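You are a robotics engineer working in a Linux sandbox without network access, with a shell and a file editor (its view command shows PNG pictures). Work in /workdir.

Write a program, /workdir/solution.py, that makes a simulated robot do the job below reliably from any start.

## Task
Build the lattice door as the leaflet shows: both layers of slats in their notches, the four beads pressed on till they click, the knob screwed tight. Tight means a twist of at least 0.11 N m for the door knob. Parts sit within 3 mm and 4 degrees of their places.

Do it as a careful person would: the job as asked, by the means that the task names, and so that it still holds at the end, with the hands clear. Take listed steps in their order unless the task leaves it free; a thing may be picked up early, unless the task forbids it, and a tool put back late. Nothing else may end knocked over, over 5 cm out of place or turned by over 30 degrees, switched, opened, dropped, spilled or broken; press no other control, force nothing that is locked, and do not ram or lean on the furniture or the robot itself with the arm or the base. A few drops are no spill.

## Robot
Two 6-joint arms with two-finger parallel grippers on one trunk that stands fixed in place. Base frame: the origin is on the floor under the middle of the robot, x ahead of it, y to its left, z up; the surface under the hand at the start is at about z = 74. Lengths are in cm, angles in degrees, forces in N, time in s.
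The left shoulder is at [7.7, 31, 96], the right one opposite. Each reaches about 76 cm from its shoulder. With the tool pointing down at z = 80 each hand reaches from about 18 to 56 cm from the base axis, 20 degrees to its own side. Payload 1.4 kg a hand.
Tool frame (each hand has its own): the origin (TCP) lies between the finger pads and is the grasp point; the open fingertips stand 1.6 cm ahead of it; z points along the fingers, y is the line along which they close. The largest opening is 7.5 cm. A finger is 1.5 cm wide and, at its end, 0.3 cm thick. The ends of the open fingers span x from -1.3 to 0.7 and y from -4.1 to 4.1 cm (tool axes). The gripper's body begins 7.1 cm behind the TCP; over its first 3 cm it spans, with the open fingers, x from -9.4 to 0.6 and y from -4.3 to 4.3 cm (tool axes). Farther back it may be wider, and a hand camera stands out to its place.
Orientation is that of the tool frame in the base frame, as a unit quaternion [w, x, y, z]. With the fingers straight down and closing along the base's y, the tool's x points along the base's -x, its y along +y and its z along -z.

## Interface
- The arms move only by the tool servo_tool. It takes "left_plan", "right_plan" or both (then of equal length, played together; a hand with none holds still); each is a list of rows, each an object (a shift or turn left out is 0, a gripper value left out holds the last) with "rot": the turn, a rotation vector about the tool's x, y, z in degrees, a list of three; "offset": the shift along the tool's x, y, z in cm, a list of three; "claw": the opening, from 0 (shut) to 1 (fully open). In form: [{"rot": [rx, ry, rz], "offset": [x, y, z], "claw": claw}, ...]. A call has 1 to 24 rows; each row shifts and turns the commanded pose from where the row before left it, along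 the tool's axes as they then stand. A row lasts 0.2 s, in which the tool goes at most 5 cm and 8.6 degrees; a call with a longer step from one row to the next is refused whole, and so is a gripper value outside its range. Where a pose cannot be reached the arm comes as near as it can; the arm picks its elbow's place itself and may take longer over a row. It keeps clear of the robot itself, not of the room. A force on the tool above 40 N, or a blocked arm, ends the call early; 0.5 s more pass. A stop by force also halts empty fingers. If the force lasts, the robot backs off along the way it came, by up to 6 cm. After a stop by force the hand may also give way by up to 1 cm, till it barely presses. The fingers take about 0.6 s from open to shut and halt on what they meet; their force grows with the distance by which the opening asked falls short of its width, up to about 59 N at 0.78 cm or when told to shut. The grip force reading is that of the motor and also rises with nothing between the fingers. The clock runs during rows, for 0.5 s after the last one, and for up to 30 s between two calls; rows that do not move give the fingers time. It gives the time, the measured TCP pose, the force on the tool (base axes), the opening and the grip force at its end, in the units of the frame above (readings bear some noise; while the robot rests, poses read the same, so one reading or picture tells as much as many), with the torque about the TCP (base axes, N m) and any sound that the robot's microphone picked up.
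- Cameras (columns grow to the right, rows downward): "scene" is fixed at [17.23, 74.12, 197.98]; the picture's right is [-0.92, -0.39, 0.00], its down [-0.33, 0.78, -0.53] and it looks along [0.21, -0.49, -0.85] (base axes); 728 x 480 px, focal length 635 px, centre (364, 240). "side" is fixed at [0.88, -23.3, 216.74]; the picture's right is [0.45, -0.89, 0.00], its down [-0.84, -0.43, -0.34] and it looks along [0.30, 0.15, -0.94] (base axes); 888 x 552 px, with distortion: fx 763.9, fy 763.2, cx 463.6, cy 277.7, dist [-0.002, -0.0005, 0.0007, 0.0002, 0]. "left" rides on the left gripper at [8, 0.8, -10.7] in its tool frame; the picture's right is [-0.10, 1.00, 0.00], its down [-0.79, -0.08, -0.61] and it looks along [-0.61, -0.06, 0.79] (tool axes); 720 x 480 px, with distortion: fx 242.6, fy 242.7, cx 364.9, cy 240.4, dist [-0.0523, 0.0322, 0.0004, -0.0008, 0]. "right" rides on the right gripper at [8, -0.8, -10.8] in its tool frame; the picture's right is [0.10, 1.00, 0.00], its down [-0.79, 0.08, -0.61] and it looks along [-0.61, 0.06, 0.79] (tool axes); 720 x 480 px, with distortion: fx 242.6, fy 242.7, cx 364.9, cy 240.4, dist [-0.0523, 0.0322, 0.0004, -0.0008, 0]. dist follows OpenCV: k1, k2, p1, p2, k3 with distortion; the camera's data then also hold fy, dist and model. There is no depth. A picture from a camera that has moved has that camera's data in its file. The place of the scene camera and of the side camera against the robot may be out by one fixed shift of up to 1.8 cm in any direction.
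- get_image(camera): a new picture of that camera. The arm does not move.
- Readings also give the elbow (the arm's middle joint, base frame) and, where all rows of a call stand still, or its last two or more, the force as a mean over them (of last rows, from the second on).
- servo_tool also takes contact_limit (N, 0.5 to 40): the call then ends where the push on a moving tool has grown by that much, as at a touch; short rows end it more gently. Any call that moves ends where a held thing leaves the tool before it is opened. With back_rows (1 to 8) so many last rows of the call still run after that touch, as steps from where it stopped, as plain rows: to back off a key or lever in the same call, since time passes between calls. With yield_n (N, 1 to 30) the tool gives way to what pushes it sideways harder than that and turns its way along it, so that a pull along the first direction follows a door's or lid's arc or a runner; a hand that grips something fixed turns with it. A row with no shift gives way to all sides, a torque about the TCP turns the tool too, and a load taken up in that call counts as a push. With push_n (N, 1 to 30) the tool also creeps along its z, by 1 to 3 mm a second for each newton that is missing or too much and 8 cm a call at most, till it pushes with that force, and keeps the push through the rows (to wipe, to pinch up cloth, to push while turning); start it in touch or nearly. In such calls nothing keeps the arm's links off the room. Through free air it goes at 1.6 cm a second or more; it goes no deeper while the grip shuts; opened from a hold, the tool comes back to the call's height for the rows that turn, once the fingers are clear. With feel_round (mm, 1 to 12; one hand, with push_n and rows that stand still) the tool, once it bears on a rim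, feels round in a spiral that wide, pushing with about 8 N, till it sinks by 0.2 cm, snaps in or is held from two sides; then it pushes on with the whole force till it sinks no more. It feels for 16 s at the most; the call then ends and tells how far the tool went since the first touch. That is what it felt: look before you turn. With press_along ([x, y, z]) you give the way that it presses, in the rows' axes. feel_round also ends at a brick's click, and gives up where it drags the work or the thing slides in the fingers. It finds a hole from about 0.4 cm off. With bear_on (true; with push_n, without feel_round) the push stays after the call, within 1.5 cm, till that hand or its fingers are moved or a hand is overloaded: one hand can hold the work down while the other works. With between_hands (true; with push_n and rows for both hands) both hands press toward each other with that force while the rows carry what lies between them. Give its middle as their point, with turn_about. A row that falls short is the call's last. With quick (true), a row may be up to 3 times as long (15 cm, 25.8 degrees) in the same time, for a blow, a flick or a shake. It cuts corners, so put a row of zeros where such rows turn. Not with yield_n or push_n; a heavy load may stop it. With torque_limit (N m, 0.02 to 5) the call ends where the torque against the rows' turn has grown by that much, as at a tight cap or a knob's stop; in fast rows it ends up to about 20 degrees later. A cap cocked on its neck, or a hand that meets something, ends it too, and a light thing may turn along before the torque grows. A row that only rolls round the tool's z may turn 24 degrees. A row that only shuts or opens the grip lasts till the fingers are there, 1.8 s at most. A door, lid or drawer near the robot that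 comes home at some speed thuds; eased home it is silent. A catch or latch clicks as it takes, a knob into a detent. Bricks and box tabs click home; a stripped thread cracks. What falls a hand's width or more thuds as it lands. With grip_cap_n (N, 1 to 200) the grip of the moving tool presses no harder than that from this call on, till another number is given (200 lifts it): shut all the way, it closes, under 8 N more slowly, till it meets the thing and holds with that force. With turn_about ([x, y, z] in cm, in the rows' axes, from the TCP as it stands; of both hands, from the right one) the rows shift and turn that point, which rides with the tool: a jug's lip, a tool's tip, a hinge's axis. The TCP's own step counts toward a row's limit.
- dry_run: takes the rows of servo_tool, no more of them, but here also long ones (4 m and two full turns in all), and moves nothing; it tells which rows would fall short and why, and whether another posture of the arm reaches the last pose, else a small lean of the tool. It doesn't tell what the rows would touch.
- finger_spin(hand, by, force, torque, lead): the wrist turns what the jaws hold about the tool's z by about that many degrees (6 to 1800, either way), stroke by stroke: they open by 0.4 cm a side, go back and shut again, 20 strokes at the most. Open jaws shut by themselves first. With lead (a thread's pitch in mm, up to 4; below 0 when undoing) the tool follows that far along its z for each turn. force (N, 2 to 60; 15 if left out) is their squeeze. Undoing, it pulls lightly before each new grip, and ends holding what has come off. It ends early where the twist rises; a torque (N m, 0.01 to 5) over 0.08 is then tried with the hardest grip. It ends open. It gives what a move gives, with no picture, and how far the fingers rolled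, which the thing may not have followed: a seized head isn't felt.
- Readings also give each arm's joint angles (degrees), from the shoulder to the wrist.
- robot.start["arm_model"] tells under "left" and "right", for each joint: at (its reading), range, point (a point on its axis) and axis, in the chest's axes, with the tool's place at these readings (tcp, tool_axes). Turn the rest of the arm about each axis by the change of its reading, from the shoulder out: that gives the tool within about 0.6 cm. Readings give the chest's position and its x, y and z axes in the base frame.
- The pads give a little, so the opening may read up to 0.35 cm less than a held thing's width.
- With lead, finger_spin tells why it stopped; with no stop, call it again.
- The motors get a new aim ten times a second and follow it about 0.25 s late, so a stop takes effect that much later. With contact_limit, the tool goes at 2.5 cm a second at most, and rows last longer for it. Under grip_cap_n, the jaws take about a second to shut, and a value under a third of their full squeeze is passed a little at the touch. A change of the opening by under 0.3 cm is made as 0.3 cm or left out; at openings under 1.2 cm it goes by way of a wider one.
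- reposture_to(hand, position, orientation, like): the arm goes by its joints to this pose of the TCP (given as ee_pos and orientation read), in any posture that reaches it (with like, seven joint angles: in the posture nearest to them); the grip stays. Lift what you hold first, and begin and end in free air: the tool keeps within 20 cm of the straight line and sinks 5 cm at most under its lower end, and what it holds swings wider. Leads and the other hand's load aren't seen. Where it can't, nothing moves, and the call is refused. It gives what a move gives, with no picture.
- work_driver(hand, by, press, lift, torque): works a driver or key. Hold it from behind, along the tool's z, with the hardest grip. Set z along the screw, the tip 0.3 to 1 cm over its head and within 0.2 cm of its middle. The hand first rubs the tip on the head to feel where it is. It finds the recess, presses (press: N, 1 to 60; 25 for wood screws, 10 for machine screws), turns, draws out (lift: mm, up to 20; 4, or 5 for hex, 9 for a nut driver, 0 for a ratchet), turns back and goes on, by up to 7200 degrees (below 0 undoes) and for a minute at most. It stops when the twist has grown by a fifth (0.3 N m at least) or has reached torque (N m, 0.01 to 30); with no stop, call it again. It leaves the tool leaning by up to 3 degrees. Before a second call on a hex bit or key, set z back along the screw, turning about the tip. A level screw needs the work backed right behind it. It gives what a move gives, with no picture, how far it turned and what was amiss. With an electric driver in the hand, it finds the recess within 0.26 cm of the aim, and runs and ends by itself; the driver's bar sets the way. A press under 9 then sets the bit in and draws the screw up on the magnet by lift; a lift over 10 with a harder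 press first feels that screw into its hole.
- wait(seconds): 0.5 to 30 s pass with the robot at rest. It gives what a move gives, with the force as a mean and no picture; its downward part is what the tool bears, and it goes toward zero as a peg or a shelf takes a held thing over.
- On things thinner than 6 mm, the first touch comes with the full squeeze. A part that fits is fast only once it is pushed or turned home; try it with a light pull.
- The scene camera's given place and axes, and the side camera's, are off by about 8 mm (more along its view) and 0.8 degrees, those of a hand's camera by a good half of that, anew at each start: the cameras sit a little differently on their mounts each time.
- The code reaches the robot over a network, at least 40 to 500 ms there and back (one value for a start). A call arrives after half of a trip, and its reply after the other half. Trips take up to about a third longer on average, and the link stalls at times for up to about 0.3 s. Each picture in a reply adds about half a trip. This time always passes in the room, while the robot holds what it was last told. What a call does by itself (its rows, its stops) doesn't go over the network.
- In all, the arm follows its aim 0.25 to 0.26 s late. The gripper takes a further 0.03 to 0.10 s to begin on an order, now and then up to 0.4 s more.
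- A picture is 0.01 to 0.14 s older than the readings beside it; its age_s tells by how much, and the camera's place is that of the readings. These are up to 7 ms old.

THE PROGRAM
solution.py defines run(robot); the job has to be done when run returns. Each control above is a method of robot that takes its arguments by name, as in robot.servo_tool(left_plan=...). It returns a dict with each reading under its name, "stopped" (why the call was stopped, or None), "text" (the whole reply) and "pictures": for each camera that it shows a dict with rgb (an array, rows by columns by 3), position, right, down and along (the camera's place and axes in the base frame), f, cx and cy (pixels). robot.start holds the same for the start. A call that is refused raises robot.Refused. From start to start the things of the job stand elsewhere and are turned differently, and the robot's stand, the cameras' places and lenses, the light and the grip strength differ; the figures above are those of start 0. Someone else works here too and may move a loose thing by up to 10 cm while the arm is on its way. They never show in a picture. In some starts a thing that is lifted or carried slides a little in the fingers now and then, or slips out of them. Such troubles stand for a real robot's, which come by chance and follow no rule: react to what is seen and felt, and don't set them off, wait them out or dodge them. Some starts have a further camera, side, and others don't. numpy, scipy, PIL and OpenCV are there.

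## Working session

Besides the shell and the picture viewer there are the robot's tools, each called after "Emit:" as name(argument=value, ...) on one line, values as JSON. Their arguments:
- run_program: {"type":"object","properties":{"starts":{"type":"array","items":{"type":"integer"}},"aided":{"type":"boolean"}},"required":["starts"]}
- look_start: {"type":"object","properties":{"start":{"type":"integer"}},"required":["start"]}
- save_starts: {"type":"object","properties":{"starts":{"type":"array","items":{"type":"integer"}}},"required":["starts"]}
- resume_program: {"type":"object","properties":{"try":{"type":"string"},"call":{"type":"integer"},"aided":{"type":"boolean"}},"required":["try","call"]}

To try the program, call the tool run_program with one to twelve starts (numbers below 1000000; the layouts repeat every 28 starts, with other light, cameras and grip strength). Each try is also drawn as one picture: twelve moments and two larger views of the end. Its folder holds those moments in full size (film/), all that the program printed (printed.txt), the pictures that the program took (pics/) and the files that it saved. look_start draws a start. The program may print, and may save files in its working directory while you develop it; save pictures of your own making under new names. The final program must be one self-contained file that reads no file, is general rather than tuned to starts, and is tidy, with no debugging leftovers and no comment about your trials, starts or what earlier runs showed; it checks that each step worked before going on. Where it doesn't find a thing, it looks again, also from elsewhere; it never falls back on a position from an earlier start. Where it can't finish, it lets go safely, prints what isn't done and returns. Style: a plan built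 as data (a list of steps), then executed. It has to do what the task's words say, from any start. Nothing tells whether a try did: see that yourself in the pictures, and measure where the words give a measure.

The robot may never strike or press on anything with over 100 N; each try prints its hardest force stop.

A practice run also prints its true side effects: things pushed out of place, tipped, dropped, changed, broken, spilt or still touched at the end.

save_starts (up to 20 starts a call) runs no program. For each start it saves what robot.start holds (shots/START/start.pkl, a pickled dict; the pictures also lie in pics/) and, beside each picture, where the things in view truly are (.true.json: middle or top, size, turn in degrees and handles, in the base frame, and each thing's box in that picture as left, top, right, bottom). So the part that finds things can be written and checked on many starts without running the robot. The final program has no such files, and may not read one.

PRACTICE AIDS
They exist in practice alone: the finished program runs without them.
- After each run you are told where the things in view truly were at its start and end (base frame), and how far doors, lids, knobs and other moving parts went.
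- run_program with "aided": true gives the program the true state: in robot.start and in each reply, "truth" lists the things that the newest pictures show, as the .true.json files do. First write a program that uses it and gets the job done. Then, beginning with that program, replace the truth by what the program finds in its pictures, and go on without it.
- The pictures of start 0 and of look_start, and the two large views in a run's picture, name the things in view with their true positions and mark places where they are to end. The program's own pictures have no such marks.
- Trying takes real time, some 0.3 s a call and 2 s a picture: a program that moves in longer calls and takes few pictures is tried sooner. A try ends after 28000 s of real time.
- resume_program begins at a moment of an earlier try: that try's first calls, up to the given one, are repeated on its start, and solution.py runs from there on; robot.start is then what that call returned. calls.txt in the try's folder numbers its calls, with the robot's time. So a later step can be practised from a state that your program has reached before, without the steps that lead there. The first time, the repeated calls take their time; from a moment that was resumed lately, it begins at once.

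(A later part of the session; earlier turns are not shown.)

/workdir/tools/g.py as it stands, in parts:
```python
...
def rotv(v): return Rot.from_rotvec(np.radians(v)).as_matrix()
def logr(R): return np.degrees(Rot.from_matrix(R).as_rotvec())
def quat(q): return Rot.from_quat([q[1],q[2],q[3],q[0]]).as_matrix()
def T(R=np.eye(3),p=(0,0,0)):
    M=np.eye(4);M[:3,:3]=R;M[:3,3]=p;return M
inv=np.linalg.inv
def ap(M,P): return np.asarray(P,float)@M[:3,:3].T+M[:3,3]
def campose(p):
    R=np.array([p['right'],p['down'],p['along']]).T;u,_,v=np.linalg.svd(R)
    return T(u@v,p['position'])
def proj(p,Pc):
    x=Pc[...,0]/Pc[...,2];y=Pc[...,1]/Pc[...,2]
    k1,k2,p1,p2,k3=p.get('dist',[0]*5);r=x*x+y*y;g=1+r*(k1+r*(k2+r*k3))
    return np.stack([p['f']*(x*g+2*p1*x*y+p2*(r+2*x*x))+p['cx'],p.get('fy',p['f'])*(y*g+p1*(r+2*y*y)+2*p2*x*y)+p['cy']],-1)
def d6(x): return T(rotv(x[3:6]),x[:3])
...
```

```bash
cd /workdir; ls -la --time-style=full-iso runs runs/*start15 runs/*start27 | head -50; cut -c1-200 runs/*start15/printed.txt | grep -v ^pic | head -40
```

```text
runs:
total 24
drwxr-xr-x 6 agent agent 4096 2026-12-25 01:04:43.354323081 +0000 .
drwxr-xr-x 9 agent agent 4096 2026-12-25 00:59:04.458310694 +0000 ..
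drwxr-xr-x 3 agent agent 4096 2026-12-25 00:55:08.558302072 +0000 002_start1
drwxr-xr-x 4 agent agent 4096 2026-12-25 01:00:18.410313397 +0000 004_start10
drwxr-xr-x 4 agent agent 4096 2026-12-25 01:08:36.154331589 +0000 005_start15
drwxr-xr-x 4 agent agent 4096 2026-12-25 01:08:36.078331587 +0000 005_start27

runs/005_start15:
total 59236
drwxr-xr-x 4 agent agent     4096 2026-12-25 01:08:36.154331589 +0000 .
drwxr-xr-x 6 agent agent     4096 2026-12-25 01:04:43.354323081 +0000 ..
-rw-r--r-- 1 agent agent     2367 1970-01-01 00:00:00.000000000 +0000 calls.txt
drwxr-xr-x 2 agent agent     4096 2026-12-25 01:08:36.106331588 +0000 film
-rw-r--r-- 1 agent agent  1886678 1970-01-01 00:00:00.000000000 +0000 film.png
-rw-r--r-- 1 agent agent 58725293 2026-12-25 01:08:23.250331118 +0000 log.pkl
drwxr-xr-x 2 agent agent     4096 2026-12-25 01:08:17.860494471 +0000 pics
-rw-r--r-- 1 agent agent     9128 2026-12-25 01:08:23.210331116 +0000 printed.txt
-rw-r--r-- 1 agent agent     4356 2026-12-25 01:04:42.824379198 +0000 solution.py

runs/005_start27:
total 59232
drwxr-xr-x 4 agent agent     4096 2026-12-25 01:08:36.078331587 +0000 .
drwxr-xr-x 6 agent agent     4096 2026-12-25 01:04:43.354323081 +0000 ..
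-rw-r--r-- 1 agent agent     2369 1970-01-01 00:00:00.000000000 +0000 calls.txt
drwxr-xr-x 2 agent agent     4096 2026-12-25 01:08:36.050331586 +0000 film
-rw-r--r-- 1 agent agent  1884098 1970-01-01 00:00:00.000000000 +0000 film.png
-rw-r--r-- 1 agent agent 58725297 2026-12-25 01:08:22.730331099 +0000 log.pkl
drwxr-xr-x 2 agent agent     4096 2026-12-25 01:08:17.997917603 +0000 pics
-rw-r--r-- 1 agent agent     9238 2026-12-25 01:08:22.607169678 +0000 printed.txt
-rw-r--r-- 1 agent agent     4356 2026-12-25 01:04:43.356913726 +0000 solution.py
left t 2.2 cmd [28. 45. 94.] err [ 0.18 -0.1   0.02] rerr [ 0.11  0.03 -0.09] f [-1.3 -1.5 -0.4] w 7.5 stop None [] real 1.7
right t 5.4 cmd [ 28. -45.  94.] err [-0.2  -0.19  0.09] rerr [-0.14 -0.08 -0.13] f [-1.9  1.5 -0.7] w 7.5 stop None [] real 2.5
left t 8.4 cmd [31.51 11.01 83.59] err [-0.17  0.16  0.2 ] rerr [-0.06 -0.14  0.07] f [0.6 0.  0.2] w 7.5 stop None [] real 3.3
left t 12.5 cmd [28.24  7.12 85.34] err [ 0.12  0.02 -0.09] rerr [-0.42  0.    0.44] f [-0.4  0.9  0.2] w 7.5 stop None [] real 4.2
left t 14.9 cmd [25.96 -5.5  90.25] err [-0.09 -0.03  0.14] rerr [-0.64 -0.02  0.29] f [-1.7  2.5 -1.4] w 7.5 stop None [] real 2.4
left t 17.0 cmd [39.61  5.59 87.95] err [-0.1   0.11  0.11] rerr [-0.24 -0.4   0.17] f [-2.1  1.3 -0.6] w 7.5 stop None [] real 1.8
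left t 20.2 cmd [31.59 -9.02 88.86] err [ 0.14 -0.03  0.35] rerr [-0.74  0.    0.16] f [0.3 0.4 0.1] w 7.5 stop None [] real 2.8
left t 25.3 cmd [23.01  0.89 87.05] err [-0.    0.03 -0.09] rerr [0.14 0.16 0.31] f [ 0.8 -1.2 -1.1] w 7.5 stop None [] real 4.4
left t 29.0 cmd [32.97 -5.56 91.24] err [0.02 0.03 0.21] rerr [-0.15 -0.09 -0.22] f [-5.8  9.3 -3.5] w 7.5 stop None [] real 3.5
left t 31.7 cmd [24.96  7.87 89.52] err [ 0.09  0.14 -0.16] rerr [ 0.4  0.1 -0.3] f [ 1.5 -1.   0.2] w 7.5 stop None [] real 2.6
left t 33.8 cmd [25.74 -9.84 91.41] err [0.2  0.3  0.21] rerr [-0.1   0.09  0.4 ] f [-3.3  5.4 -0.6] w 7.5 stop None [] real 1.7
left t 35.8 cmd [26.17  3.54 90.86] err [-0.09 -0.01 -0.09] rerr [ 0.03  0.18 -0.3 ] f [ 1.1 -1.4  0.7] w 7.5 stop None [] real 1.9
left t 40.3 cmd [37.18  9.45 89.26] err [-0.06 -0.03  0.09] rerr [-0.13 -0.36  0.04] f [-1.8 -0.3 -1.2] w 7.5 stop None [] real 4.6
left t 43.1 cmd [34.74 -7.51 86.36] err [-0.13 -0.03  0.15] rerr [-0.3   0.13  0.38] f [-1.2  2.3 -0.6] w 7.5 stop None [] real 2.5
left t 48.2 cmd [24.21  3.4  86.18] err [-0.01 -0.12  0.03] rerr [-0.01  0.1  -0.15] f [ 3.4 -4.2 -0.2] w 7.5 stop None [] real 4.4
left t 50.9 cmd [37.91  3.37 90.91] err [-0.06 -0.04  0.14] rerr [-0.34 -0.11  0.15] f [-2.   1.4 -0.4] w 7.5 stop None [] real 2.3
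left t 53.7 cmd [40.23 -5.96 84.83] err [-0.01 -0.04  0.15] rerr [-0.24  0.2   0.01] f [0.7 0.2 0.6] w 7.5 stop None [] real 2.3
left t 56.6 cmd [32.86  8.35 89.99] err [ 0.01 -0.01 -0.02] rerr [ 0.49  0.16 -0.07] f [ 1.6 -0.9  1.1] w 7.5 stop None [] real 2.5
left t 58.2 cmd [34.71  0.21 82.85] err [ 0.15 -0.03  0.12] rerr [-0.19 -0.35 -0.07] f [-2.9  3.   0.9] w 7.5 stop None [] real 1.2
left t 60.9 cmd [31.41  7.04 85.25] err [-0.08 -0.   -0.14] rerr [ 0.27  0.27 -0.25] f [-2.1  0.5 -0.5] w 7.5 stop None [] real 1.6
left t 62.6 cmd [39.67 -2.16 85.25] err [-0.08 -0.01  0.19] rerr [-0.62  0.01  0.06] f [-2.1  3.  -0.8] w 7.5 stop None [] real 1.1
left t 64.5 cmd [25.68 -2.38 84.55] err [-0.1   0.05 -0.12] rerr [0.13 0.68 0.08] f [ 0.3 -2.   0.4] w 7.5 stop None [] real 1.1
left t 67.9 cmd [33.55  4.85 87.74] err [-0.13  0.01 -0.14] rerr [ 0.12  0.16 -0.01] f [-0.1  0.4 -0.4] w 7.5 stop None [] real 2.6
left t 69.8 cmd [25.92 11.92 90.34] err [ 0.07 -0.09  0.07] rerr [ 0.2  -0.09 -0.17] f [ 1.7 -1.6  0.2] w 7.5 stop None [] real 1.1
left t 71.6 cmd [29.17  0.29 82.18] err [-0.19  0.13  0.07] rerr [-0.03  0.08  0.03] f [-1.7  1.3  0.8] w 7.5 stop None [] real 1.2
left t 75.3 cmd [35.77 -1.17 84.3 ] err [-0.12 -0.07  0.13] rerr [-0.36 -0.02 -0.71] f [-1.4  1.4  0.7] w 7.5 stop None [] real 2.7
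left t 78.9 cmd [28.83  6.46 82.29] err [-0.05  0.01 -0.07] rerr [0.19 0.13 0.1 ] f [ 1.3 -2.  -0.9] w 7.5 stop None [] real 5.5
left t 80.6 cmd [37.8   5.78 88.62] err [-0.01  0.02  0.06] rerr [-0.17 -0.06 -0.05] f [-2.1  1.   0.1] w 7.5 stop None [] real 1.9
left t 82.9 cmd [37.8   5.78 90.  ] err [-0.03  0.02  0.08] rerr [-0.68 -0.19 -0.12] f [-0.8  1.3 -0.4] w 7.5 stop None [] real 1.7
left t 86.0 cmd [28. 45. 94.] err [ 0.3   0.2  -0.19] rerr [ 0.06 -0.22 -0.34] f [-0.8 -1.9 -0.7] w 7.5 stop None [] real 2.4
right t 89.6 cmd [22.91 -7.32 89.42] err [ 0.24 -0.12 -0.04] rerr [ 0.46 -0.06 -0.36] f [-0.6 -0.7 -0.8] w 7.5 stop None [] real 3.1
right t 91.8 cmd [25.08  0.45 83.58] err [ 0.12 -0.12  0.06] rerr [ 0.1   0.17 -0.26] f [-3.8 -5.6  0.3] w 7.5 stop None [] real 2.0
right t 94.1 cmd [23.13 -7.6  84.11] err [ 0.06 -0.02 -0.17] rerr [-0.24  0.21  0.2 ] f [-0.5 -0.7 -0.7] w 7.5 stop None [] real 1.9
right t 95.7 cmd [24.43 -3.15 83.03] err [-0.09 -0.02  0.04] rerr [ 0.32  0.48 -0.39] f [ 0.3 -1.6  0.7] w 7.5 stop None [] real 1.3
right t 97.2 cmd [27.49 -9.45 90.15] err [-0.05  0.02 -0.  ] rerr [-0.07  0.27 -0.08] f [-0.5  0.3 -1.1] w 7.5 stop None [] real 1.3
right t 99.4 cmd [30.03  4.64 83.72] err [0.07 0.02 0.22] rerr [ 0.16 -0.2   0.36] f [0.6 3.5 1.1] w 7.5 stop None [] real 1.9
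right t 103.3 cmd [26.2  -1.85 87.1 ] err [ 0.1  -0.1  -0.06] rerr [-0.07  0.4  -0.71] f [1.4 2.6 0. ] w 7.5 stop None [] real 3.2
right t 105.2 cmd [ 37.17 -10.32  83.02] err [ 0.02 -0.29 -0.25] rerr [-0.23  0.26 -0.06] f [-2.9 -2.2 -0.4] w 7.5 stop None [] real 1.6
right t 107.0 cmd [24.68 -2.52 85.73] err [0.29 0.03 0.01] rerr [ 0.29 -0.25  0.14] f [ 0.5 -2.5  0.8] w 7.5 stop None [] real 1.5
right t 112.6 cmd [38.98  3.14 83.28] err [0.05 0.09 0.15] rerr [ 0.06 -0.28 -0.01] f [6.2 7.5 0.6] w 7.5 stop None [] real 4.6
```

```bash
cd /workdir; cat > tools/fm.py <<'E'
from g import *
P0=dict(win=9.0,H=2.6,nw=0.97,ne=0.07,z0=0.7,z1=1.65,pitch=4.0,out=14.0,l0=14.3,dl=4.0)
S2=np.sqrt(.5)
def rects(m):
    r=[(np.zeros(2),np.array([1.,0]),m['out'],m['out']),(np.zeros(2),np.array([1.,0]),m['win'],m['win'])]
    for u in(np.array([S2,S2]),np.array([-S2,S2])):
        v=np.array([-u[1],u[0]])
        for k in range(-2,3): r.append((v*k*m['pitch'],u,m['l0']-abs(k)*m['dl']+m['ne'],m['nw']))
    return r
def height(m,xy):
    h=np.zeros(xy.shape[:-1]);R=rects(m)
    def ins(r):
        d=xy-r[0];return (abs(d@r[1])<r[2])&(abs(d@[-r[1][1],r[1][0]])<r[3])
    h[ins(R[0])]=m['H']
    for r in R[7:]:h[ins(r)]=m['z1']
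    for r in R[2:7]:h[ins(r)]=m['z0']
    h[ins(R[1])]=0
    return h
def samples(m,step=0.25):
    out=[]
    for i,(c,u,a,b) in enumerate(rects(m)):
        v=np.array([-u[1],u[0]])
        for s,(n,t,dn,dt) in enumerate(((u,v,a,b),(-u,v,a,b),(v,u,b,a),(-v,u,b,a))):
            k=int(2*dt/step);ts=(np.arange(k)+.5)/k*2-1
            xy=c+n*dn+ts[:,None]*dt*t
            ok=np.ones(k,bool);ha=height(m,xy+n*.01);hb=height(m,xy-n*.01)
            for e in(-.13,.13): ok&=(height(m,xy+n*.01+t*e)==ha)&(height(m,xy-n*.01+t*e)==hb)
            for j in np.nonzero(ok&(ha!=hb))[0]:
                lv={0:0,m['z0']:1,m['z1']:2,m['H']:3}
                out.append((i,s,ts[j],lv[max(ha[j],hb[j])],1))
                if min(ha[j],hb[j])==0: out.append((i,s,ts[j],0,0))
    return np.array(out)
def points(m,S):
    R=rects(m);C=np.array([r[0] for r in R]);U=np.array([r[1] for r in R]);A=np.array([r[2] for r in R]);B=np.array([r[3] for r in R])
    i=S[:,0].astype(int);s=S[:,1].astype(int);u=U[i];v=np.c_[-u[:,1],u[:,0]];e=(s<2)[:,None];sg=(1-2*(s%2))[:,None]
    n=np.where(e,u,v)*sg;t=np.where(e,v,u);dn=np.where(e[:,0],A[i],B[i]);dt=np.where(e[:,0],B[i],A[i])
    z=np.array([0,m['z0'],m['z1'],m['H']])[S[:,3].astype(int)]
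    return np.c_[C[i]+n*dn[:,None]+t*(dt*S[:,2])[:,None],z],np.c_[t,0*z]
def visible(m,P,eye):
    d=eye-P;s=np.linspace(0.02,1,25)[None,:]*((m['H']+.01-P[:,2])/d[:,2])[:,None]
    Q=P[:,None]+s[...,None]*d[:,None]
    return (height(m,Q[...,:2])<Q[...,2]+1e-6).all(1)
def prep(p):
    im=p['rgb'].astype(np.float32)
    return cv2.GaussianBlur(im,(0,0),0.6)
def gripmask(p):
    m=np.zeros(p['rgb'].shape[:2],np.uint8)
    im=cv2.GaussianBlur(p['rgb'],(0,0),1.5).astype(int);mx=im.max(2);mn=im.min(2)
    m=((mx<75)&(mx-mn<0.3*mx+4)).astype(np.uint8);m[:190]=0;m[335:,170:540]=1
    m=cv2.morphologyEx(m,cv2.MORPH_OPEN,np.ones((3,3)))
    return cv2.dilate(m,np.ones((11,11)))>0
def search(p,im,M,P,t,r,mask):
    Pc=ap(M,P);uv=proj(p,Pc);tt=proj(p,ap(M,P+t*.01))-uv;tt/=np.linalg.norm(tt,axis=1)[:,None];n=np.c_[-tt[:,1],tt[:,0]]
    ok=(Pc[:,2]>2)&(abs(Pc[:,0])<1.7*Pc[:,2])&(abs(Pc[:,1])<1.2*Pc[:,2])&(uv[:,0]>4)&(uv[:,0]<715)&(uv[:,1]>4)&(uv[:,1]<475)
    ok[ok]=~mask[uv[ok,1].astype(int),uv[ok,0].astype(int)]
    s=np.arange(-r-1,r+1.01,.5);pr=0
    for e in(-1,0,1):
        q=(uv[:,None]+n[:,None]*s[None,:,None]+e*tt[:,None]).astype(np.float32)
        pr=pr+cv2.remap(im,q[...,0],q[...,1],cv2.INTER_LINEAR,borderMode=cv2.BORDER_REPLICATE)/3
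    g=np.linalg.norm(pr[:,2:]-pr[:,:-2],axis=2);s=s[1:-1]
    pk=(g[:,1:-1]>=g[:,2:])&(g[:,1:-1]>=g[:,:-2])
    sc=g[:,1:-1]*pk*np.exp(-.5*(s[1:-1]/r)**2);j=sc.argmax(1)+1;k=np.arange(len(j))
    a,b,c=g[k,j-1],g[k,j],g[k,j+1];off=s[j]+.25*(a-c)/np.minimum(a-2*b+c,-1e-6)
    ok&=(sc.max(1)>4)
    return ok,uv+n*off[:,None],n,b
def fit(p,M,m,S,radii=(22,14,8,4,2,2)):
    im=prep(p);mask=gripmask(p);P,t=points(m,S)
    for r in radii:
        v=visible(m,P,inv(M)[:3,3])
        if r>6: v&=((S[:,0]==0)|((S[:,0]==1)&(S[:,3]==0)))
        ok,uv,n,b=search(p,im,M,P[v],t[v],r,mask)
        Q=P[v][ok];uv=uv[ok];n=n[ok];w=np.minimum(b[ok]/12,1)
        res=least_squares(lambda x:w*((proj(p,ap(M@d6(x),Q))-uv)*n).sum(1),np.zeros(6),loss='cauchy',f_scale=r/6+.1)
        M=M@d6(res.x)
    return M,(np.nonzero(v)[0][ok],uv,n,w,res.fun)
def draw(p,M,P,sc=2,col=(255,255,0),im=None):
    if im is None: im=cv2.resize(p['rgb'][...,::-1],None,fx=sc,fy=sc,interpolation=cv2.INTER_CUBIC)
    Pc=ap(M,P)
    for u in proj(p,Pc[(Pc[:,2]>1)&(np.hypot(Pc[:,0],Pc[:,1])<2*Pc[:,2])]):
        cv2.circle(im,tuple(((u+.5)*sc*16-8).astype(int)),12,col,-1,cv2.LINE_AA,4)
    return im
E
cat > tools/f2.py <<'E'
from fm import *
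m=dict(P0);S=samples(m);print(len(S))
out=[]
for run in('005_start15','005_start27'):
    L=pickle.load(open(f'runs/{run}/log.pkl','rb'))
    fr=[t for t in L[0]['truth'] if t['name']=='door frame'][0]
    F=T(rotv([0,0,fr['yaw']]),[*fr['centre'][:2],74])@T(p=[-.35,0,0])
    for i,d in enumerate(L[1:]):
        p=d['pictures'][d['h']];C=campose(p);best=None
        tool=T(quat(d['read'][d['h']+'_orientation']),d['read'][d['h']+'_ee_pos'])
        tries=[np.zeros(3)]+list(np.random.uniform(-4,4,(6,3)))
        if out and out[-1]['h']==d['h'] and out[-1]['run']==run: tries.insert(0,out[-1]['e'])
        for e in tries:
            M,o=fit(p,inv(T(rotv(e),tool[:3,3])@T(p=-tool[:3,3])@C)@F,m,S)
            sc=(abs(o[4])<.6).sum()
            if best is None or sc>best[0]:best=(sc,M,o)
            if sc>0.8*len(o[4]) and sc>300:break
        sc,M,o=best
        tt=F@inv(M)@inv(C)@tool;e=logr(tt[:3,:3]@tool[:3,:3].T)
        print(run,i,d['h'],sc,len(o[4]),'dp',tt[:3,3]-tool[:3,3],'dR',e,'tool',logr(tool[:3,:3].T@tt[:3,:3]),np.array(d['read'][d['h']+'_joint angles'])[[0,1,3,4,5,6]].round())
        out.append(dict(run=run,h=d['h'],p=p,M=M,o=o,F=F,tool=tool,e=e,read=d['read'],sc=sc,cmd=d['cmd']))
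pickle.dump(out,open('v/fits.pkl','wb'))
E
time python3 tools/f2.py | cut -c5-
```

```text
start15 0 left 557 689 dp [ 0.28  0.69 -0.25] dR [1.36 1.06 2.95] tool [-1.54 -0.89 -2.92] [ 27.  13. 126.  34.  86.  80.]
start15 1 left 824 963 dp [ 0.27  0.58 -0.06] dR [2.08 0.66 3.21] tool [-0.88  2.02 -3.2 ] [ 46.  22. 107.  47.  88.  -9.]
start15 2 left 745 905 dp [ 0.42  0.62 -0.31] dR [ 1.49 -0.89  3.04] tool [ 0.08  2.02 -2.85] [ 69.  45.  62.  78. 102. -34.]
start15 3 left 448 704 dp [ 1.12  0.69 -2.41] dR [2.16 3.17 3.18] tool [ 2.95  2.81 -2.87] [ 42.  43.  68.  69.  94. -39.]
start15 4 left 729 836 dp [ 0.77  0.74 -0.29] dR [ 1.3  -0.47  2.99] tool [-1.99  0.03 -2.62] [ 58.  58.  38.  85. 107.  57.]
start15 5 left 699 824 dp [ 0.45  0.99 -0.28] dR [ 1.46 -0.68  2.99] tool [ 1.69  1.58 -2.49] [ 75.  22. 109.  50. 108. -72.]
start15 6 left 754 845 dp [ 0.26  0.58 -0.27] dR [ 1.41 -0.03  2.8 ] tool [-1.3   1.61 -2.36] [ 57.  44.  58.  70. 102.   5.]
start15 7 left 1003 1145 dp [ 0.42  0.63 -0.12] dR [1.65 0.19 2.9 ] tool [-1.92  0.03 -2.74] [ 45.  11. 112.  55.  95.  53.]
start15 8 left 821 967 dp [ 0.68  0.76 -0.64] dR [1.96 0.83 2.98] tool [-2.31 -0.72 -2.75] [56. 22. 98. 37. 84. 66.]
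start15 9 left 948 1125 dp [ 0.49  0.79 -0.27] dR [1.88 0.42 2.92] tool [-1.68 -1.08 -2.86] [ 45.  12. 108.  56.  89.  85.]
start15 10 left 559 1016 dp [-1.15  0.27 -0.76] dR [ 1.7  -1.91  3.99] tool [-3.39  1.23 -3.07] [ 30.  22.  98.  51.  70. -53.]
start15 11 left 725 853 dp [ 0.24  1.04 -0.47] dR [2.32 0.65 3.13] tool [ 2.27  0.96 -3.08] [ 57.  40.  76.  56.  88. -94.]
start15 12 left 901 1036 dp [ 0.39  0.6  -0.32] dR [1.84 1.14 2.98] tool [-2.07  0.62 -2.98] [ 47.  10. 123.  30.  83.  38.]
start15 13 left 836 974 dp [ 0.02  0.47 -0.13] dR [2.14 1.5  2.9 ] tool [ 0.04  2.02 -3.34] [ 37.  36.  72.  66.  76. -33.]
start15 14 left 759 897 dp [ 0.18  0.92 -0.42] dR [2.06 0.47 3.11] tool [ 2.01  1.45 -2.83] [ 54.  56.  54.  67.  96. -78.]
start15 15 left 1005 1181 dp [-0.01  0.47 -0.12] dR [1.76 1.12 2.98] tool [-0.32  2.04 -3.  ] [ 39.  17. 103.  50.  84. -26.]
start15 16 left 788 943 dp [ 0.39  0.6  -0.18] dR [2.08 0.69 3.07] tool [-0.95  1.7  -3.23] [44. 46. 74. 59. 84. -4.]
start15 17 left 854 1027 dp [ 0.39  0.54 -0.2 ] dR [1.9  1.24 2.92] tool [-1.57  0.24 -3.34] [ 30.  28. 103.  49.  75.  42.]
start15 18 left 510 699 dp [ 0.49  0.91 -0.28] dR [1.19 0.4  2.9 ] tool [-1.4  -0.25 -2.83] [40. 50. 62. 66. 92. 65.]
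start15 19 left 796 982 dp [ 0.66  0.74 -0.26] dR [ 1.56 -0.48  2.85] tool [-1.85 -0.41 -2.68] [ 57.  35.  89.  59. 100.  67.]
start15 20 left 828 975 dp [ 0.2   0.42 -0.12] dR [ 1.68 -0.04  2.88] tool [ 0.08  2.02 -2.65] [ 51.  36.  83.  64. 101. -30.]
start15 21 left 925 1071 dp [-0.    0.47 -0.16] dR [1.79 1.33 2.92] tool [-0.26  2.18 -2.96] [ 42.  -4. 126.  43.  82. -28.]
start15 22 left 686 815 dp [ 0.28  0.61 -0.26] dR [2.46 1.75 2.95] tool [-1.17  1.87 -3.59] [ 43.  27. 111.  26.  68.  -7.]
start15 23 left 688 910 dp [ 0.53  0.71 -0.3 ] dR [1.88 0.49 2.92] tool [-1.81 -0.68 -2.93] [41. 42. 78. 59. 89. 75.]
start15 24 left 773 916 dp [ 0.26  0.62 -0.15] dR [1.85 0.89 3.22] tool [-0.84  2.09 -3.08] [ 47.  22. 116.  33.  89. -10.]
start15 25 left 443 725 dp [-0.73 -1.13 -0.08] dR [ 5.2  -0.02  5.03] tool [-2.79  4.71 -4.72] [ 34.  26.  93.  49.  71. -44.]
start15 26 right 866 1005 dp [ 0.17 -1.13  0.09] dR [-0.11  1.67  0.59] tool [-1.5   0.8  -0.51] [ 52.  15. 107.  58.  85. -15.]
start15 27 right 760 945 dp [ 0.55 -1.34 -0.15] dR [-1.09  1.92  0.6 ] tool [-2.04  0.62 -0.82] [ 65.  33.  97.  50.  98. -36.]
start15 28 right 657 767 dp [ 0.19 -1.01  0.11] dR [0.28 1.41 0.66] tool [-1.35  0.59 -0.57] [ 47.  23. 112.  49.  78. -13.]
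start15 29 right 724 864 dp [ 0.28 -1.4  -0.08] dR [-0.74  1.94  0.78] tool [-1.72  1.13 -0.84] [ 60.  25. 109.  42.  96. -15.]
start15 30 right 562 773 dp [ 0.14 -0.88  0.07] dR [-0.36  2.03  0.5 ] tool [-1.69  0.75 -1.04] [ 55.  23.  99.  65. 105. -18.]
start15 31 right 815 943 dp [-0.01 -1.02 -0.01] dR [-0.52  1.57  0.76] tool [-0.42  1.59 -0.77] [53. 48. 69. 63. 91. 21.]
start15 32 right 742 913 dp [ 0.71 -1.21 -0.17] dR [-1.02  2.04  0.3 ] tool [-2.14 -0.54 -0.64] [ 64.  27.  98.  59.  98. -66.]
start15 33 right 495 580 dp [ 0.39 -0.93 -0.19] dR [-0.6   2.43  1.28] tool [-2.02 -1.29 -1.48] [ 46.  21. 122.  23. 106. -81.]
start15 34 right 663 879 dp [ 0.68 -1.18 -0.18] dR [-1.37  1.78  0.52] tool [-2.1  -0.17 -0.95] [ 68.  25. 106.  52. 102. -63.]
start15 35 right 637 765 dp [-0.25 -0.34 -0.1 ] dR [-0.43  1.66  0.86] tool [ 1.02  1.12 -1.17] [ 45.  52.  62.  66. 103.  77.]
start15 36 right 675 816 dp [ 0.7  -1.18 -0.13] dR [-0.1   1.75  0.5 ] tool [-1.75 -0.49 -0.03] [ 46.  47.  73.  62.  68. -65.]
start15 37 right 841 989 dp [ 0.06 -0.42  0.1 ] dR [-0.39  1.35  0.6 ] tool [ 1.24  0.68 -0.57] [44. 46. 74. 61. 88. 89.]
start15 38 right 773 913 dp [ 0.1  -1.27 -0.17] dR [-0.84  1.65  0.86] tool [-1.02  1.67 -0.57] [54. 26. 95. 48. 86. -1.]
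start15 39 right 389 690 dp [ 1.07  0.55 -0.65] dR [-3.35  3.84 -0.93] tool [ 5.05 -0.08  1.15] [34. 31. 81. 57. 86. 82.]
start15 40 right 969 1097 dp [ 0.5  -1.08 -0.3 ] dR [-0.69  2.    1.3 ] tool [-2.09 -1.08 -0.8 ] [ 46.  12. 120.  30.  86. -84.]
start15 41 right 896 1028 dp [-0.15 -0.76  0.18] dR [-0.24  1.28  0.77] tool [ 0.05  1.38 -0.6 ] [49. 32. 81. 66. 82. 39.]
start15 42 right 959 1092 dp [ 0.22 -0.9  -0.07] dR [0.09 2.2  1.01] tool [-2.21 -0.57 -0.83] [ 41.  22.  94.  60.  88. -61.]
start15 43 right 875 1034 dp [-0.01 -1.21 -0.14] dR [-0.26  1.6   1.13] tool [-1.39  1.15 -0.8 ] [ 50.  10. 117.  39.  88.  -5.]
start15 44 right 420 564 dp [ 1.08 -1.41 -0.54] dR [-1.71  3.06  0.7 ] tool [-3.09 -1.61 -0.83] [ 72.  32.  96.  43. 101. -73.]
start15 45 right 778 1010 dp [ 0.31 -1.18 -0.07] dR [-0.92  1.9   0.6 ] tool [-1.63  1.02 -1.06] [ 65.  36.  87.  62. 103. -16.]
start15 46 right 1071 1226 dp [ 0.13 -0.99 -0.28] dR [0.14 1.74 1.3 ] tool [-2.08 -0.45 -0.45] [ 31.   9. 112.  38.  75. -60.]
start15 47 right 829 963 dp [ 0.24 -1.36 -0.21] dR [-0.56  1.64  1.06] tool [-1.73  0.79 -0.72] [ 56.  21. 105.  46.  83. -26.]
start15 48 right 714 886 dp [-0.03 -0.91  0.16] dR [-0.11  1.59  0.78] tool [-0.9   1.34 -0.72] [50. 26. 95. 59. 86. 11.]
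start15 49 right 730 912 dp [ 0.33 -1.28 -0.1 ] dR [-0.89  1.88  0.51] tool [-1.65  1.18 -0.7 ] [ 62.  32.  91.  57.  97. -17.]
start15 50 right 320 611 dp [ 1.36 -0.15 -0.9 ] dR [-5.22  2.92  0.22] tool [-5.87 -0.08 -1.15] [ 63.  30.  96.  47.  99. -88.]
start15 51 right 860 964 dp [-0.4  -0.43  0.11] dR [0.03 1.17 0.95] tool [ 0.22  1.26 -0.79] [36. 23. 96. 53. 88. 50.]
start27 0 left 603 727 dp [ 0.57 -0.22  0.37] dR [ 0.13 -0.94 -1.08] tool [ 0.58 -0.54  1.2 ] [ 30.  20. 117.  36.  86.  81.]
start27 1 left 506 711 dp [ 0.06 -0.44 -0.78] dR [ 1.77 -1.52 -1.13] tool [-2.16  0.65  1.28] [48. 29. 96. 51. 89. -9.]
start27 2 left 866 1018 dp [-0.5  -0.17  0.09] dR [-0.15  0.1  -1.26] tool [ 0.04 -0.19  1.26] [ 43.  54.  48.  78.  94. -40.]
start27 3 left 618 756 dp [-0.17  0.68 -0.13] dR [ 0.7   0.21 -1.03] tool [0.36 0.12 1.2 ] [ 74.  29.  98.  53. 108. -74.]
start27 4 left 1040 1138 dp [-0.05 -0.6   0.15] dR [ 0.07 -0.72 -1.35] tool [ 0.13 -0.74  1.33] [ 47.  18. 102.  57.  95.  53.]
start27 5 left 795 933 dp [ 0.02 -0.26  0.04] dR [ 0.59 -1.3  -1.08] tool [-0.26 -0.81  1.58] [57. 30. 85. 40. 85. 66.]
start27 6 left 934 1144 dp [ 0.29 -0.48  0.22] dR [ 0.35 -0.94 -1.31] tool [ 0.31 -0.85  1.38] [47. 20. 98. 58. 89. 86.]
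start27 7 left 1099 1218 dp [-0.49  0.12  0.24] dR [-0.21 -0.45 -1.35] tool [ 0.07 -0.12  1.44] [ 33.  30.  86.  55.  70. -52.]
start27 8 left 735 838 dp [-0.13  0.66 -0.2 ] dR [ 0.82  0.06 -1.23] tool [0.78 0.17 1.25] [ 57.  51.  58.  64.  88. -94.]
start27 9 left 924 1061 dp [-0.2  -0.36  0.24] dR [ 0.23 -1.01 -1.35] tool [-0.2  -0.53  1.61] [ 48.  18. 114.  32.  83.  38.]
start27 10 left 886 981 dp [-0.52 -0.08  0.21] dR [-0.2  -0.36 -1.33] tool [ 0.01 -0.08  1.39] [ 40.  47.  54.  74.  76. -33.]
start27 11 left 884 1188 dp [-0.41  0.05  0.01] dR [-0.44 -0.54 -1.26] tool [-0.06 -0.6   1.31] [ 42.  24.  93.  52.  84. -26.]
start27 12 left 782 917 dp [-0.21 -0.13  0.09] dR [-0.22 -0.38 -1.11] tool [-0.13 -0.29  1.15] [46. 57. 55. 68. 84. -4.]
start27 13 left 837 985 dp [ 0.16 -0.46  0.3 ] dR [-0.24 -0.94 -1.22] tool [ 0.17 -0.64  1.41] [34. 35. 91. 53. 76. 43.]
start27 14 left 607 694 dp [ 0.29 -0.43 -0.  ] dR [ 0.17 -0.62 -1.12] tool [ 0.16 -0.61  1.12] [41. 65. 33. 79. 93. 65.]
start27 15 left 830 947 dp [ 0.09 -0.57 -0.16] dR [ 0.24 -0.56 -1.27] tool [ 0.03 -0.73  1.2 ] [ 58.  44.  75.  64. 100.  67.]
start27 16 left 824 940 dp [-0.57 -0.18 -0.06] dR [-0.08 -0.02 -1.25] tool [-0.19 -0.24  1.21] [ 52.  46.  67.  70. 100. -30.]
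start27 17 left 569 841 dp [-0.16 -0.58 -0.99] dR [ 0.62 -2.07 -0.99] tool [-1.76 -0.03  1.6 ] [ 44.   4. 118.  42.  82. -28.]
start27 18 left 392 596 dp [-0.34 -0.26 -0.15] dR [-0.09 -1.81 -0.43] tool [-1.14 -0.85  1.2 ] [44. 34. 99. 31. 68. -7.]
start27 19 left 757 913 dp [ 0.32 -0.56  0.05] dR [ 0.24 -0.76 -1.3 ] tool [ 0.2  -0.75  1.31] [42. 52. 61. 67. 89. 75.]
start27 20 left 418 652 dp [ 0.99 -0.28  0.7 ] dR [ 2.91  3.21 -1.42] tool [1.41 4.15 1.25] [ 48.  29. 104.  36.  89. -10.]
start27 21 left 899 1021 dp [-0.53  0.13  0.23] dR [-0.02 -0.54 -1.25] tool [-0.04  0.    1.36] [ 36.  34.  81.  53.  72. -43.]
start27 22 left 1040 1097 dp [ 0.01 -0.45  0.34] dR [ 0.27 -0.8  -1.17] tool [ 0.1  -0.65  1.28] [ 45.   3. 125.  38.  95.  51.]
start27 23 left 670 773 dp [ 0.08 -0.37  0.07] dR [ 0.02 -0.71 -0.94] tool [-0.26 -0.57  0.99] [50. 39. 87. 54. 82. 37.]
start27 24 left 693 804 dp [-0.43 -0.23 -0.42] dR [ 0.05 -0.32 -1.12] tool [-0.3  -0.37  1.07] [ 68.  62.  43.  78. 102.  11.]
start27 25 left 686 858 dp [-0.29 -0.19 -0.08] dR [ 0.1  -0.65 -1.23] tool [-0.46 -0.28  1.28] [57. 44. 78. 54. 84. 16.]
start27 26 right 622 657 dp [ 0.57 -0.46  0.54] dR [-2.98 -0.64  2.33] tool [ 2.27  1.94 -2.41] [ 48.  21. 101.  65. 105. -17.]
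start27 27 right 806 923 dp [ 0.45 -0.88 -0.05] dR [-3.07 -1.43  2.11] tool [ 3.37  0.13 -2.13] [48. 44. 75. 60. 91. 21.]
start27 28 right 738 914 dp [ 1.05 -0.59  0.24] dR [-2.95 -1.21  2.22] tool [-0.35  3.14 -2.26] [ 59.  25. 102.  57.  98. -66.]
start27 29 right 429 481 dp [ 0.22 -0.53  0.2 ] dR [-3.74 -1.79  1.61] tool [ 0.28  3.5  -2.73] [ 40.  21. 122.  23. 106. -81.]
start27 30 right 770 939 dp [ 1.06 -0.63  0.3 ] dR [-3.11 -1.46  2.16] tool [-0.1   3.27 -2.4 ] [ 62.  21. 110.  51. 102. -62.]
start27 31 right 648 771 dp [-0.08 -0.25 -0.14] dR [-3.71 -0.67  2.37] tool [ 2.   -2.88 -2.74] [ 40.  49.  67.  64. 103.  76.]
start27 32 right 668 786 dp [ 0.95 -0.97 -0.26] dR [-2.53 -1.09  1.96] tool [-0.25  3.06 -1.42] [ 41.  45.  78.  59.  68. -65.]
start27 33 right 765 928 dp [ 0.13 -0.36 -0.26] dR [-3.5  -1.13  2.21] tool [ 1.51 -3.42 -2.12] [40. 42. 80. 59. 88. 89.]
start27 34 right 838 977 dp [ 0.47 -1.03 -0.18] dR [-3.21 -1.5   1.74] tool [ 2.83  1.6  -2.23] [49. 23. 99. 47. 87. -1.]
start27 35 right 791 882 dp [-0.25  0.01 -0.23] dR [-3.82 -0.65  1.88] tool [ 1.87 -3.03 -2.42] [29. 30. 84. 56. 86. 82.]
start27 36 right 844 1064 dp [ 0.64 -0.83  0.  ] dR [-3.4  -0.65  1.73] tool [-1.59  2.56 -2.42] [ 40.  11. 122.  30.  86. -83.]
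start27 37 right 961 1117 dp [ 0.06 -0.57 -0.17] dR [-3.06 -1.62  2.32] tool [ 3.33 -1.1  -2.26] [43. 28. 86. 64. 83. 39.]
start27 38 right 885 992 dp [ 0.46 -0.6   0.22] dR [-2.83 -0.08  2.35] tool [-0.35  2.69 -2.47] [ 35.  22.  94.  59.  88. -61.]
start27 39 right 826 1126 dp [ 0.3  -0.97 -0.06] dR [-3.26 -1.22  1.69] tool [ 2.63  1.65 -2.31] [ 43.   8. 120.  39.  88.  -5.]
start27 40 right 569 708 dp [ 1.22 -0.78  0.06] dR [-3.62 -1.66  1.88] tool [-1.29  3.16 -2.78] [ 67.  29. 101.  42. 102. -73.]
start27 41 right 862 973 dp [ 0.76 -0.62  0.33] dR [-3.04 -1.33  2.48] tool [ 2.41  2.1  -2.63] [ 60.  33.  92.  60. 104. -16.]
start27 42 right 1046 1161 dp [ 0.14 -0.73 -0.18] dR [-2.95 -0.44  1.57] tool [-0.22  2.56 -2.18] [ 25.   9. 112.  38.  75. -61.]
start27 43 right 785 879 dp [ 0.67 -1.03 -0.1 ] dR [-2.92 -1.51  1.94] tool [ 1.75  2.59 -2.2 ] [ 50.  18. 108.  45.  83. -26.]
start27 44 right 824 966 dp [ 0.3  -0.71  0.08] dR [-2.76 -1.26  2.39] tool [ 3.08  0.53 -2.27] [44. 24. 99. 59. 87. 11.]
start27 45 right 368 628 dp [ 2.   -0.76  0.27] dR [-3.42  0.93  1.47] tool [ 0.19  3.34 -1.87] [ 56.  29.  96.  56.  97. -17.]
start27 46 right 797 908 dp [ 0.87 -0.52  0.15] dR [-3.66 -1.2   2.15] tool [-1.97  2.75 -2.82] [ 58.  28. 100.  46.  99. -88.]
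start27 47 right 828 905 dp [-0.31 -0.37 -0.11] dR [-3.33 -0.81  2.05] tool [ 2.67 -1.63 -2.48] [30. 21. 98. 52. 88. 50.]
start27 48 right 934 1043 dp [ 0.02 -0.25  0.03] dR [-3.35 -1.03  2.29] tool [ 2.07 -2.71 -2.42] [ 44.  24.  87.  74. 107.  68.]
start27 49 right 698 798 dp [ 0.72 -0.25  0.51] dR [-3.12 -1.1   2.38] tool [ 1.97  2.5  -2.54] [ 62.  20. 100.  72. 112. -26.]
start27 50 right 798 905 dp [ 0.43 -0.82  0.05] dR [-3.13 -0.74  2.2 ] tool [ 0.94  2.75 -2.6 ] [ 44.  31.  91.  50.  91. -38.]
start27 51 right 1031 1130 dp [-0.1  -0.54 -0.21] dR [-3.49 -1.3   2.01] tool [ 2.55 -2.28 -2.49] [ 41.  15. 111.  47.  92.  62.]
real	0m41.187s
user	0m40.299s
sys	0m1.235s
```

```bash
cd /workdir; cat > tools/f3.py <<'E'
from fm import *
out=[o for o in pickle.load(open('v/fits.pkl','rb')) if o['sc']>0.79*len(o['o'][4])]
m=dict(P0);keys=['win','H','nw','ne','z0','z1','pitch','dl']
for it in range(3):
    S=samples(m);Hs=0;gs=0
    for o in out:
        p=o['p'];o['M'],o['o']=fit(p,o['M'],m,S,(2,1.5));idx,uv,n,w,r=o['o']
        def res(x):
            mm=dict(m)
            for k,v in zip(keys,x[6:]):mm[k]+=v
            return w*((proj(p,ap(o['M']@d6(x),points(mm,S[idx])[0]))-uv)*n).sum(1)
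        x=np.zeros(6+len(keys));r=res(x);J=np.array([(res(e*1e-3)-r)/1e-3 for e in np.eye(len(x))]).T
        W=1/(1+(r/.35)**2);A=J.T@(J*W[:,None]);g=J.T@(W*r)
        K=A[6:,:6]@inv(A[:6,:6]);Hs=Hs+A[6:,6:]-K@A[:6,6:];gs=gs+g[6:]-K@g[:6]
    dx=-np.linalg.solve(Hs,gs)*1.3
    for k,v in zip(keys,dx):m[k]+=v
    print({k:round(float(v),3) for k,v in m.items()},np.mean([np.median(abs(o['o'][4])) for o in out]))
pickle.dump((out,m),open('v/fits2.pkl','wb'))
S=samples(m);P,t=points(m,S)
o=out[5];cv2.imwrite('v/a.png',draw(o['p'],o['M'],P[visible(m,P,inv(o['M'])[:3,3])],3)[:1000,200:2000])
E
python3 tools/f3.py
```

```text
{'win': 9.017, 'H': 2.57, 'nw': 0.973, 'ne': 0.083, 'z0': 0.765, 'z1': 1.612, 'pitch': 4.004, 'out': 14.0, 'l0': 14.3, 'dl': 4.007} 0.23104390507851752
{'win': 9.023, 'H': 2.57, 'nw': 0.973, 'ne': 0.087, 'z0': 0.771, 'z1': 1.61, 'pitch': 4.005, 'out': 14.0, 'l0': 14.3, 'dl': 4.009} 0.17609935418711326
{'win': 9.025, 'H': 2.572, 'nw': 0.974, 'ne': 0.088, 'z0': 0.773, 'z1': 1.61, 'pitch': 4.005, 'out': 14.0, 'l0': 14.3, 'dl': 4.01} 0.17253518919233646
```

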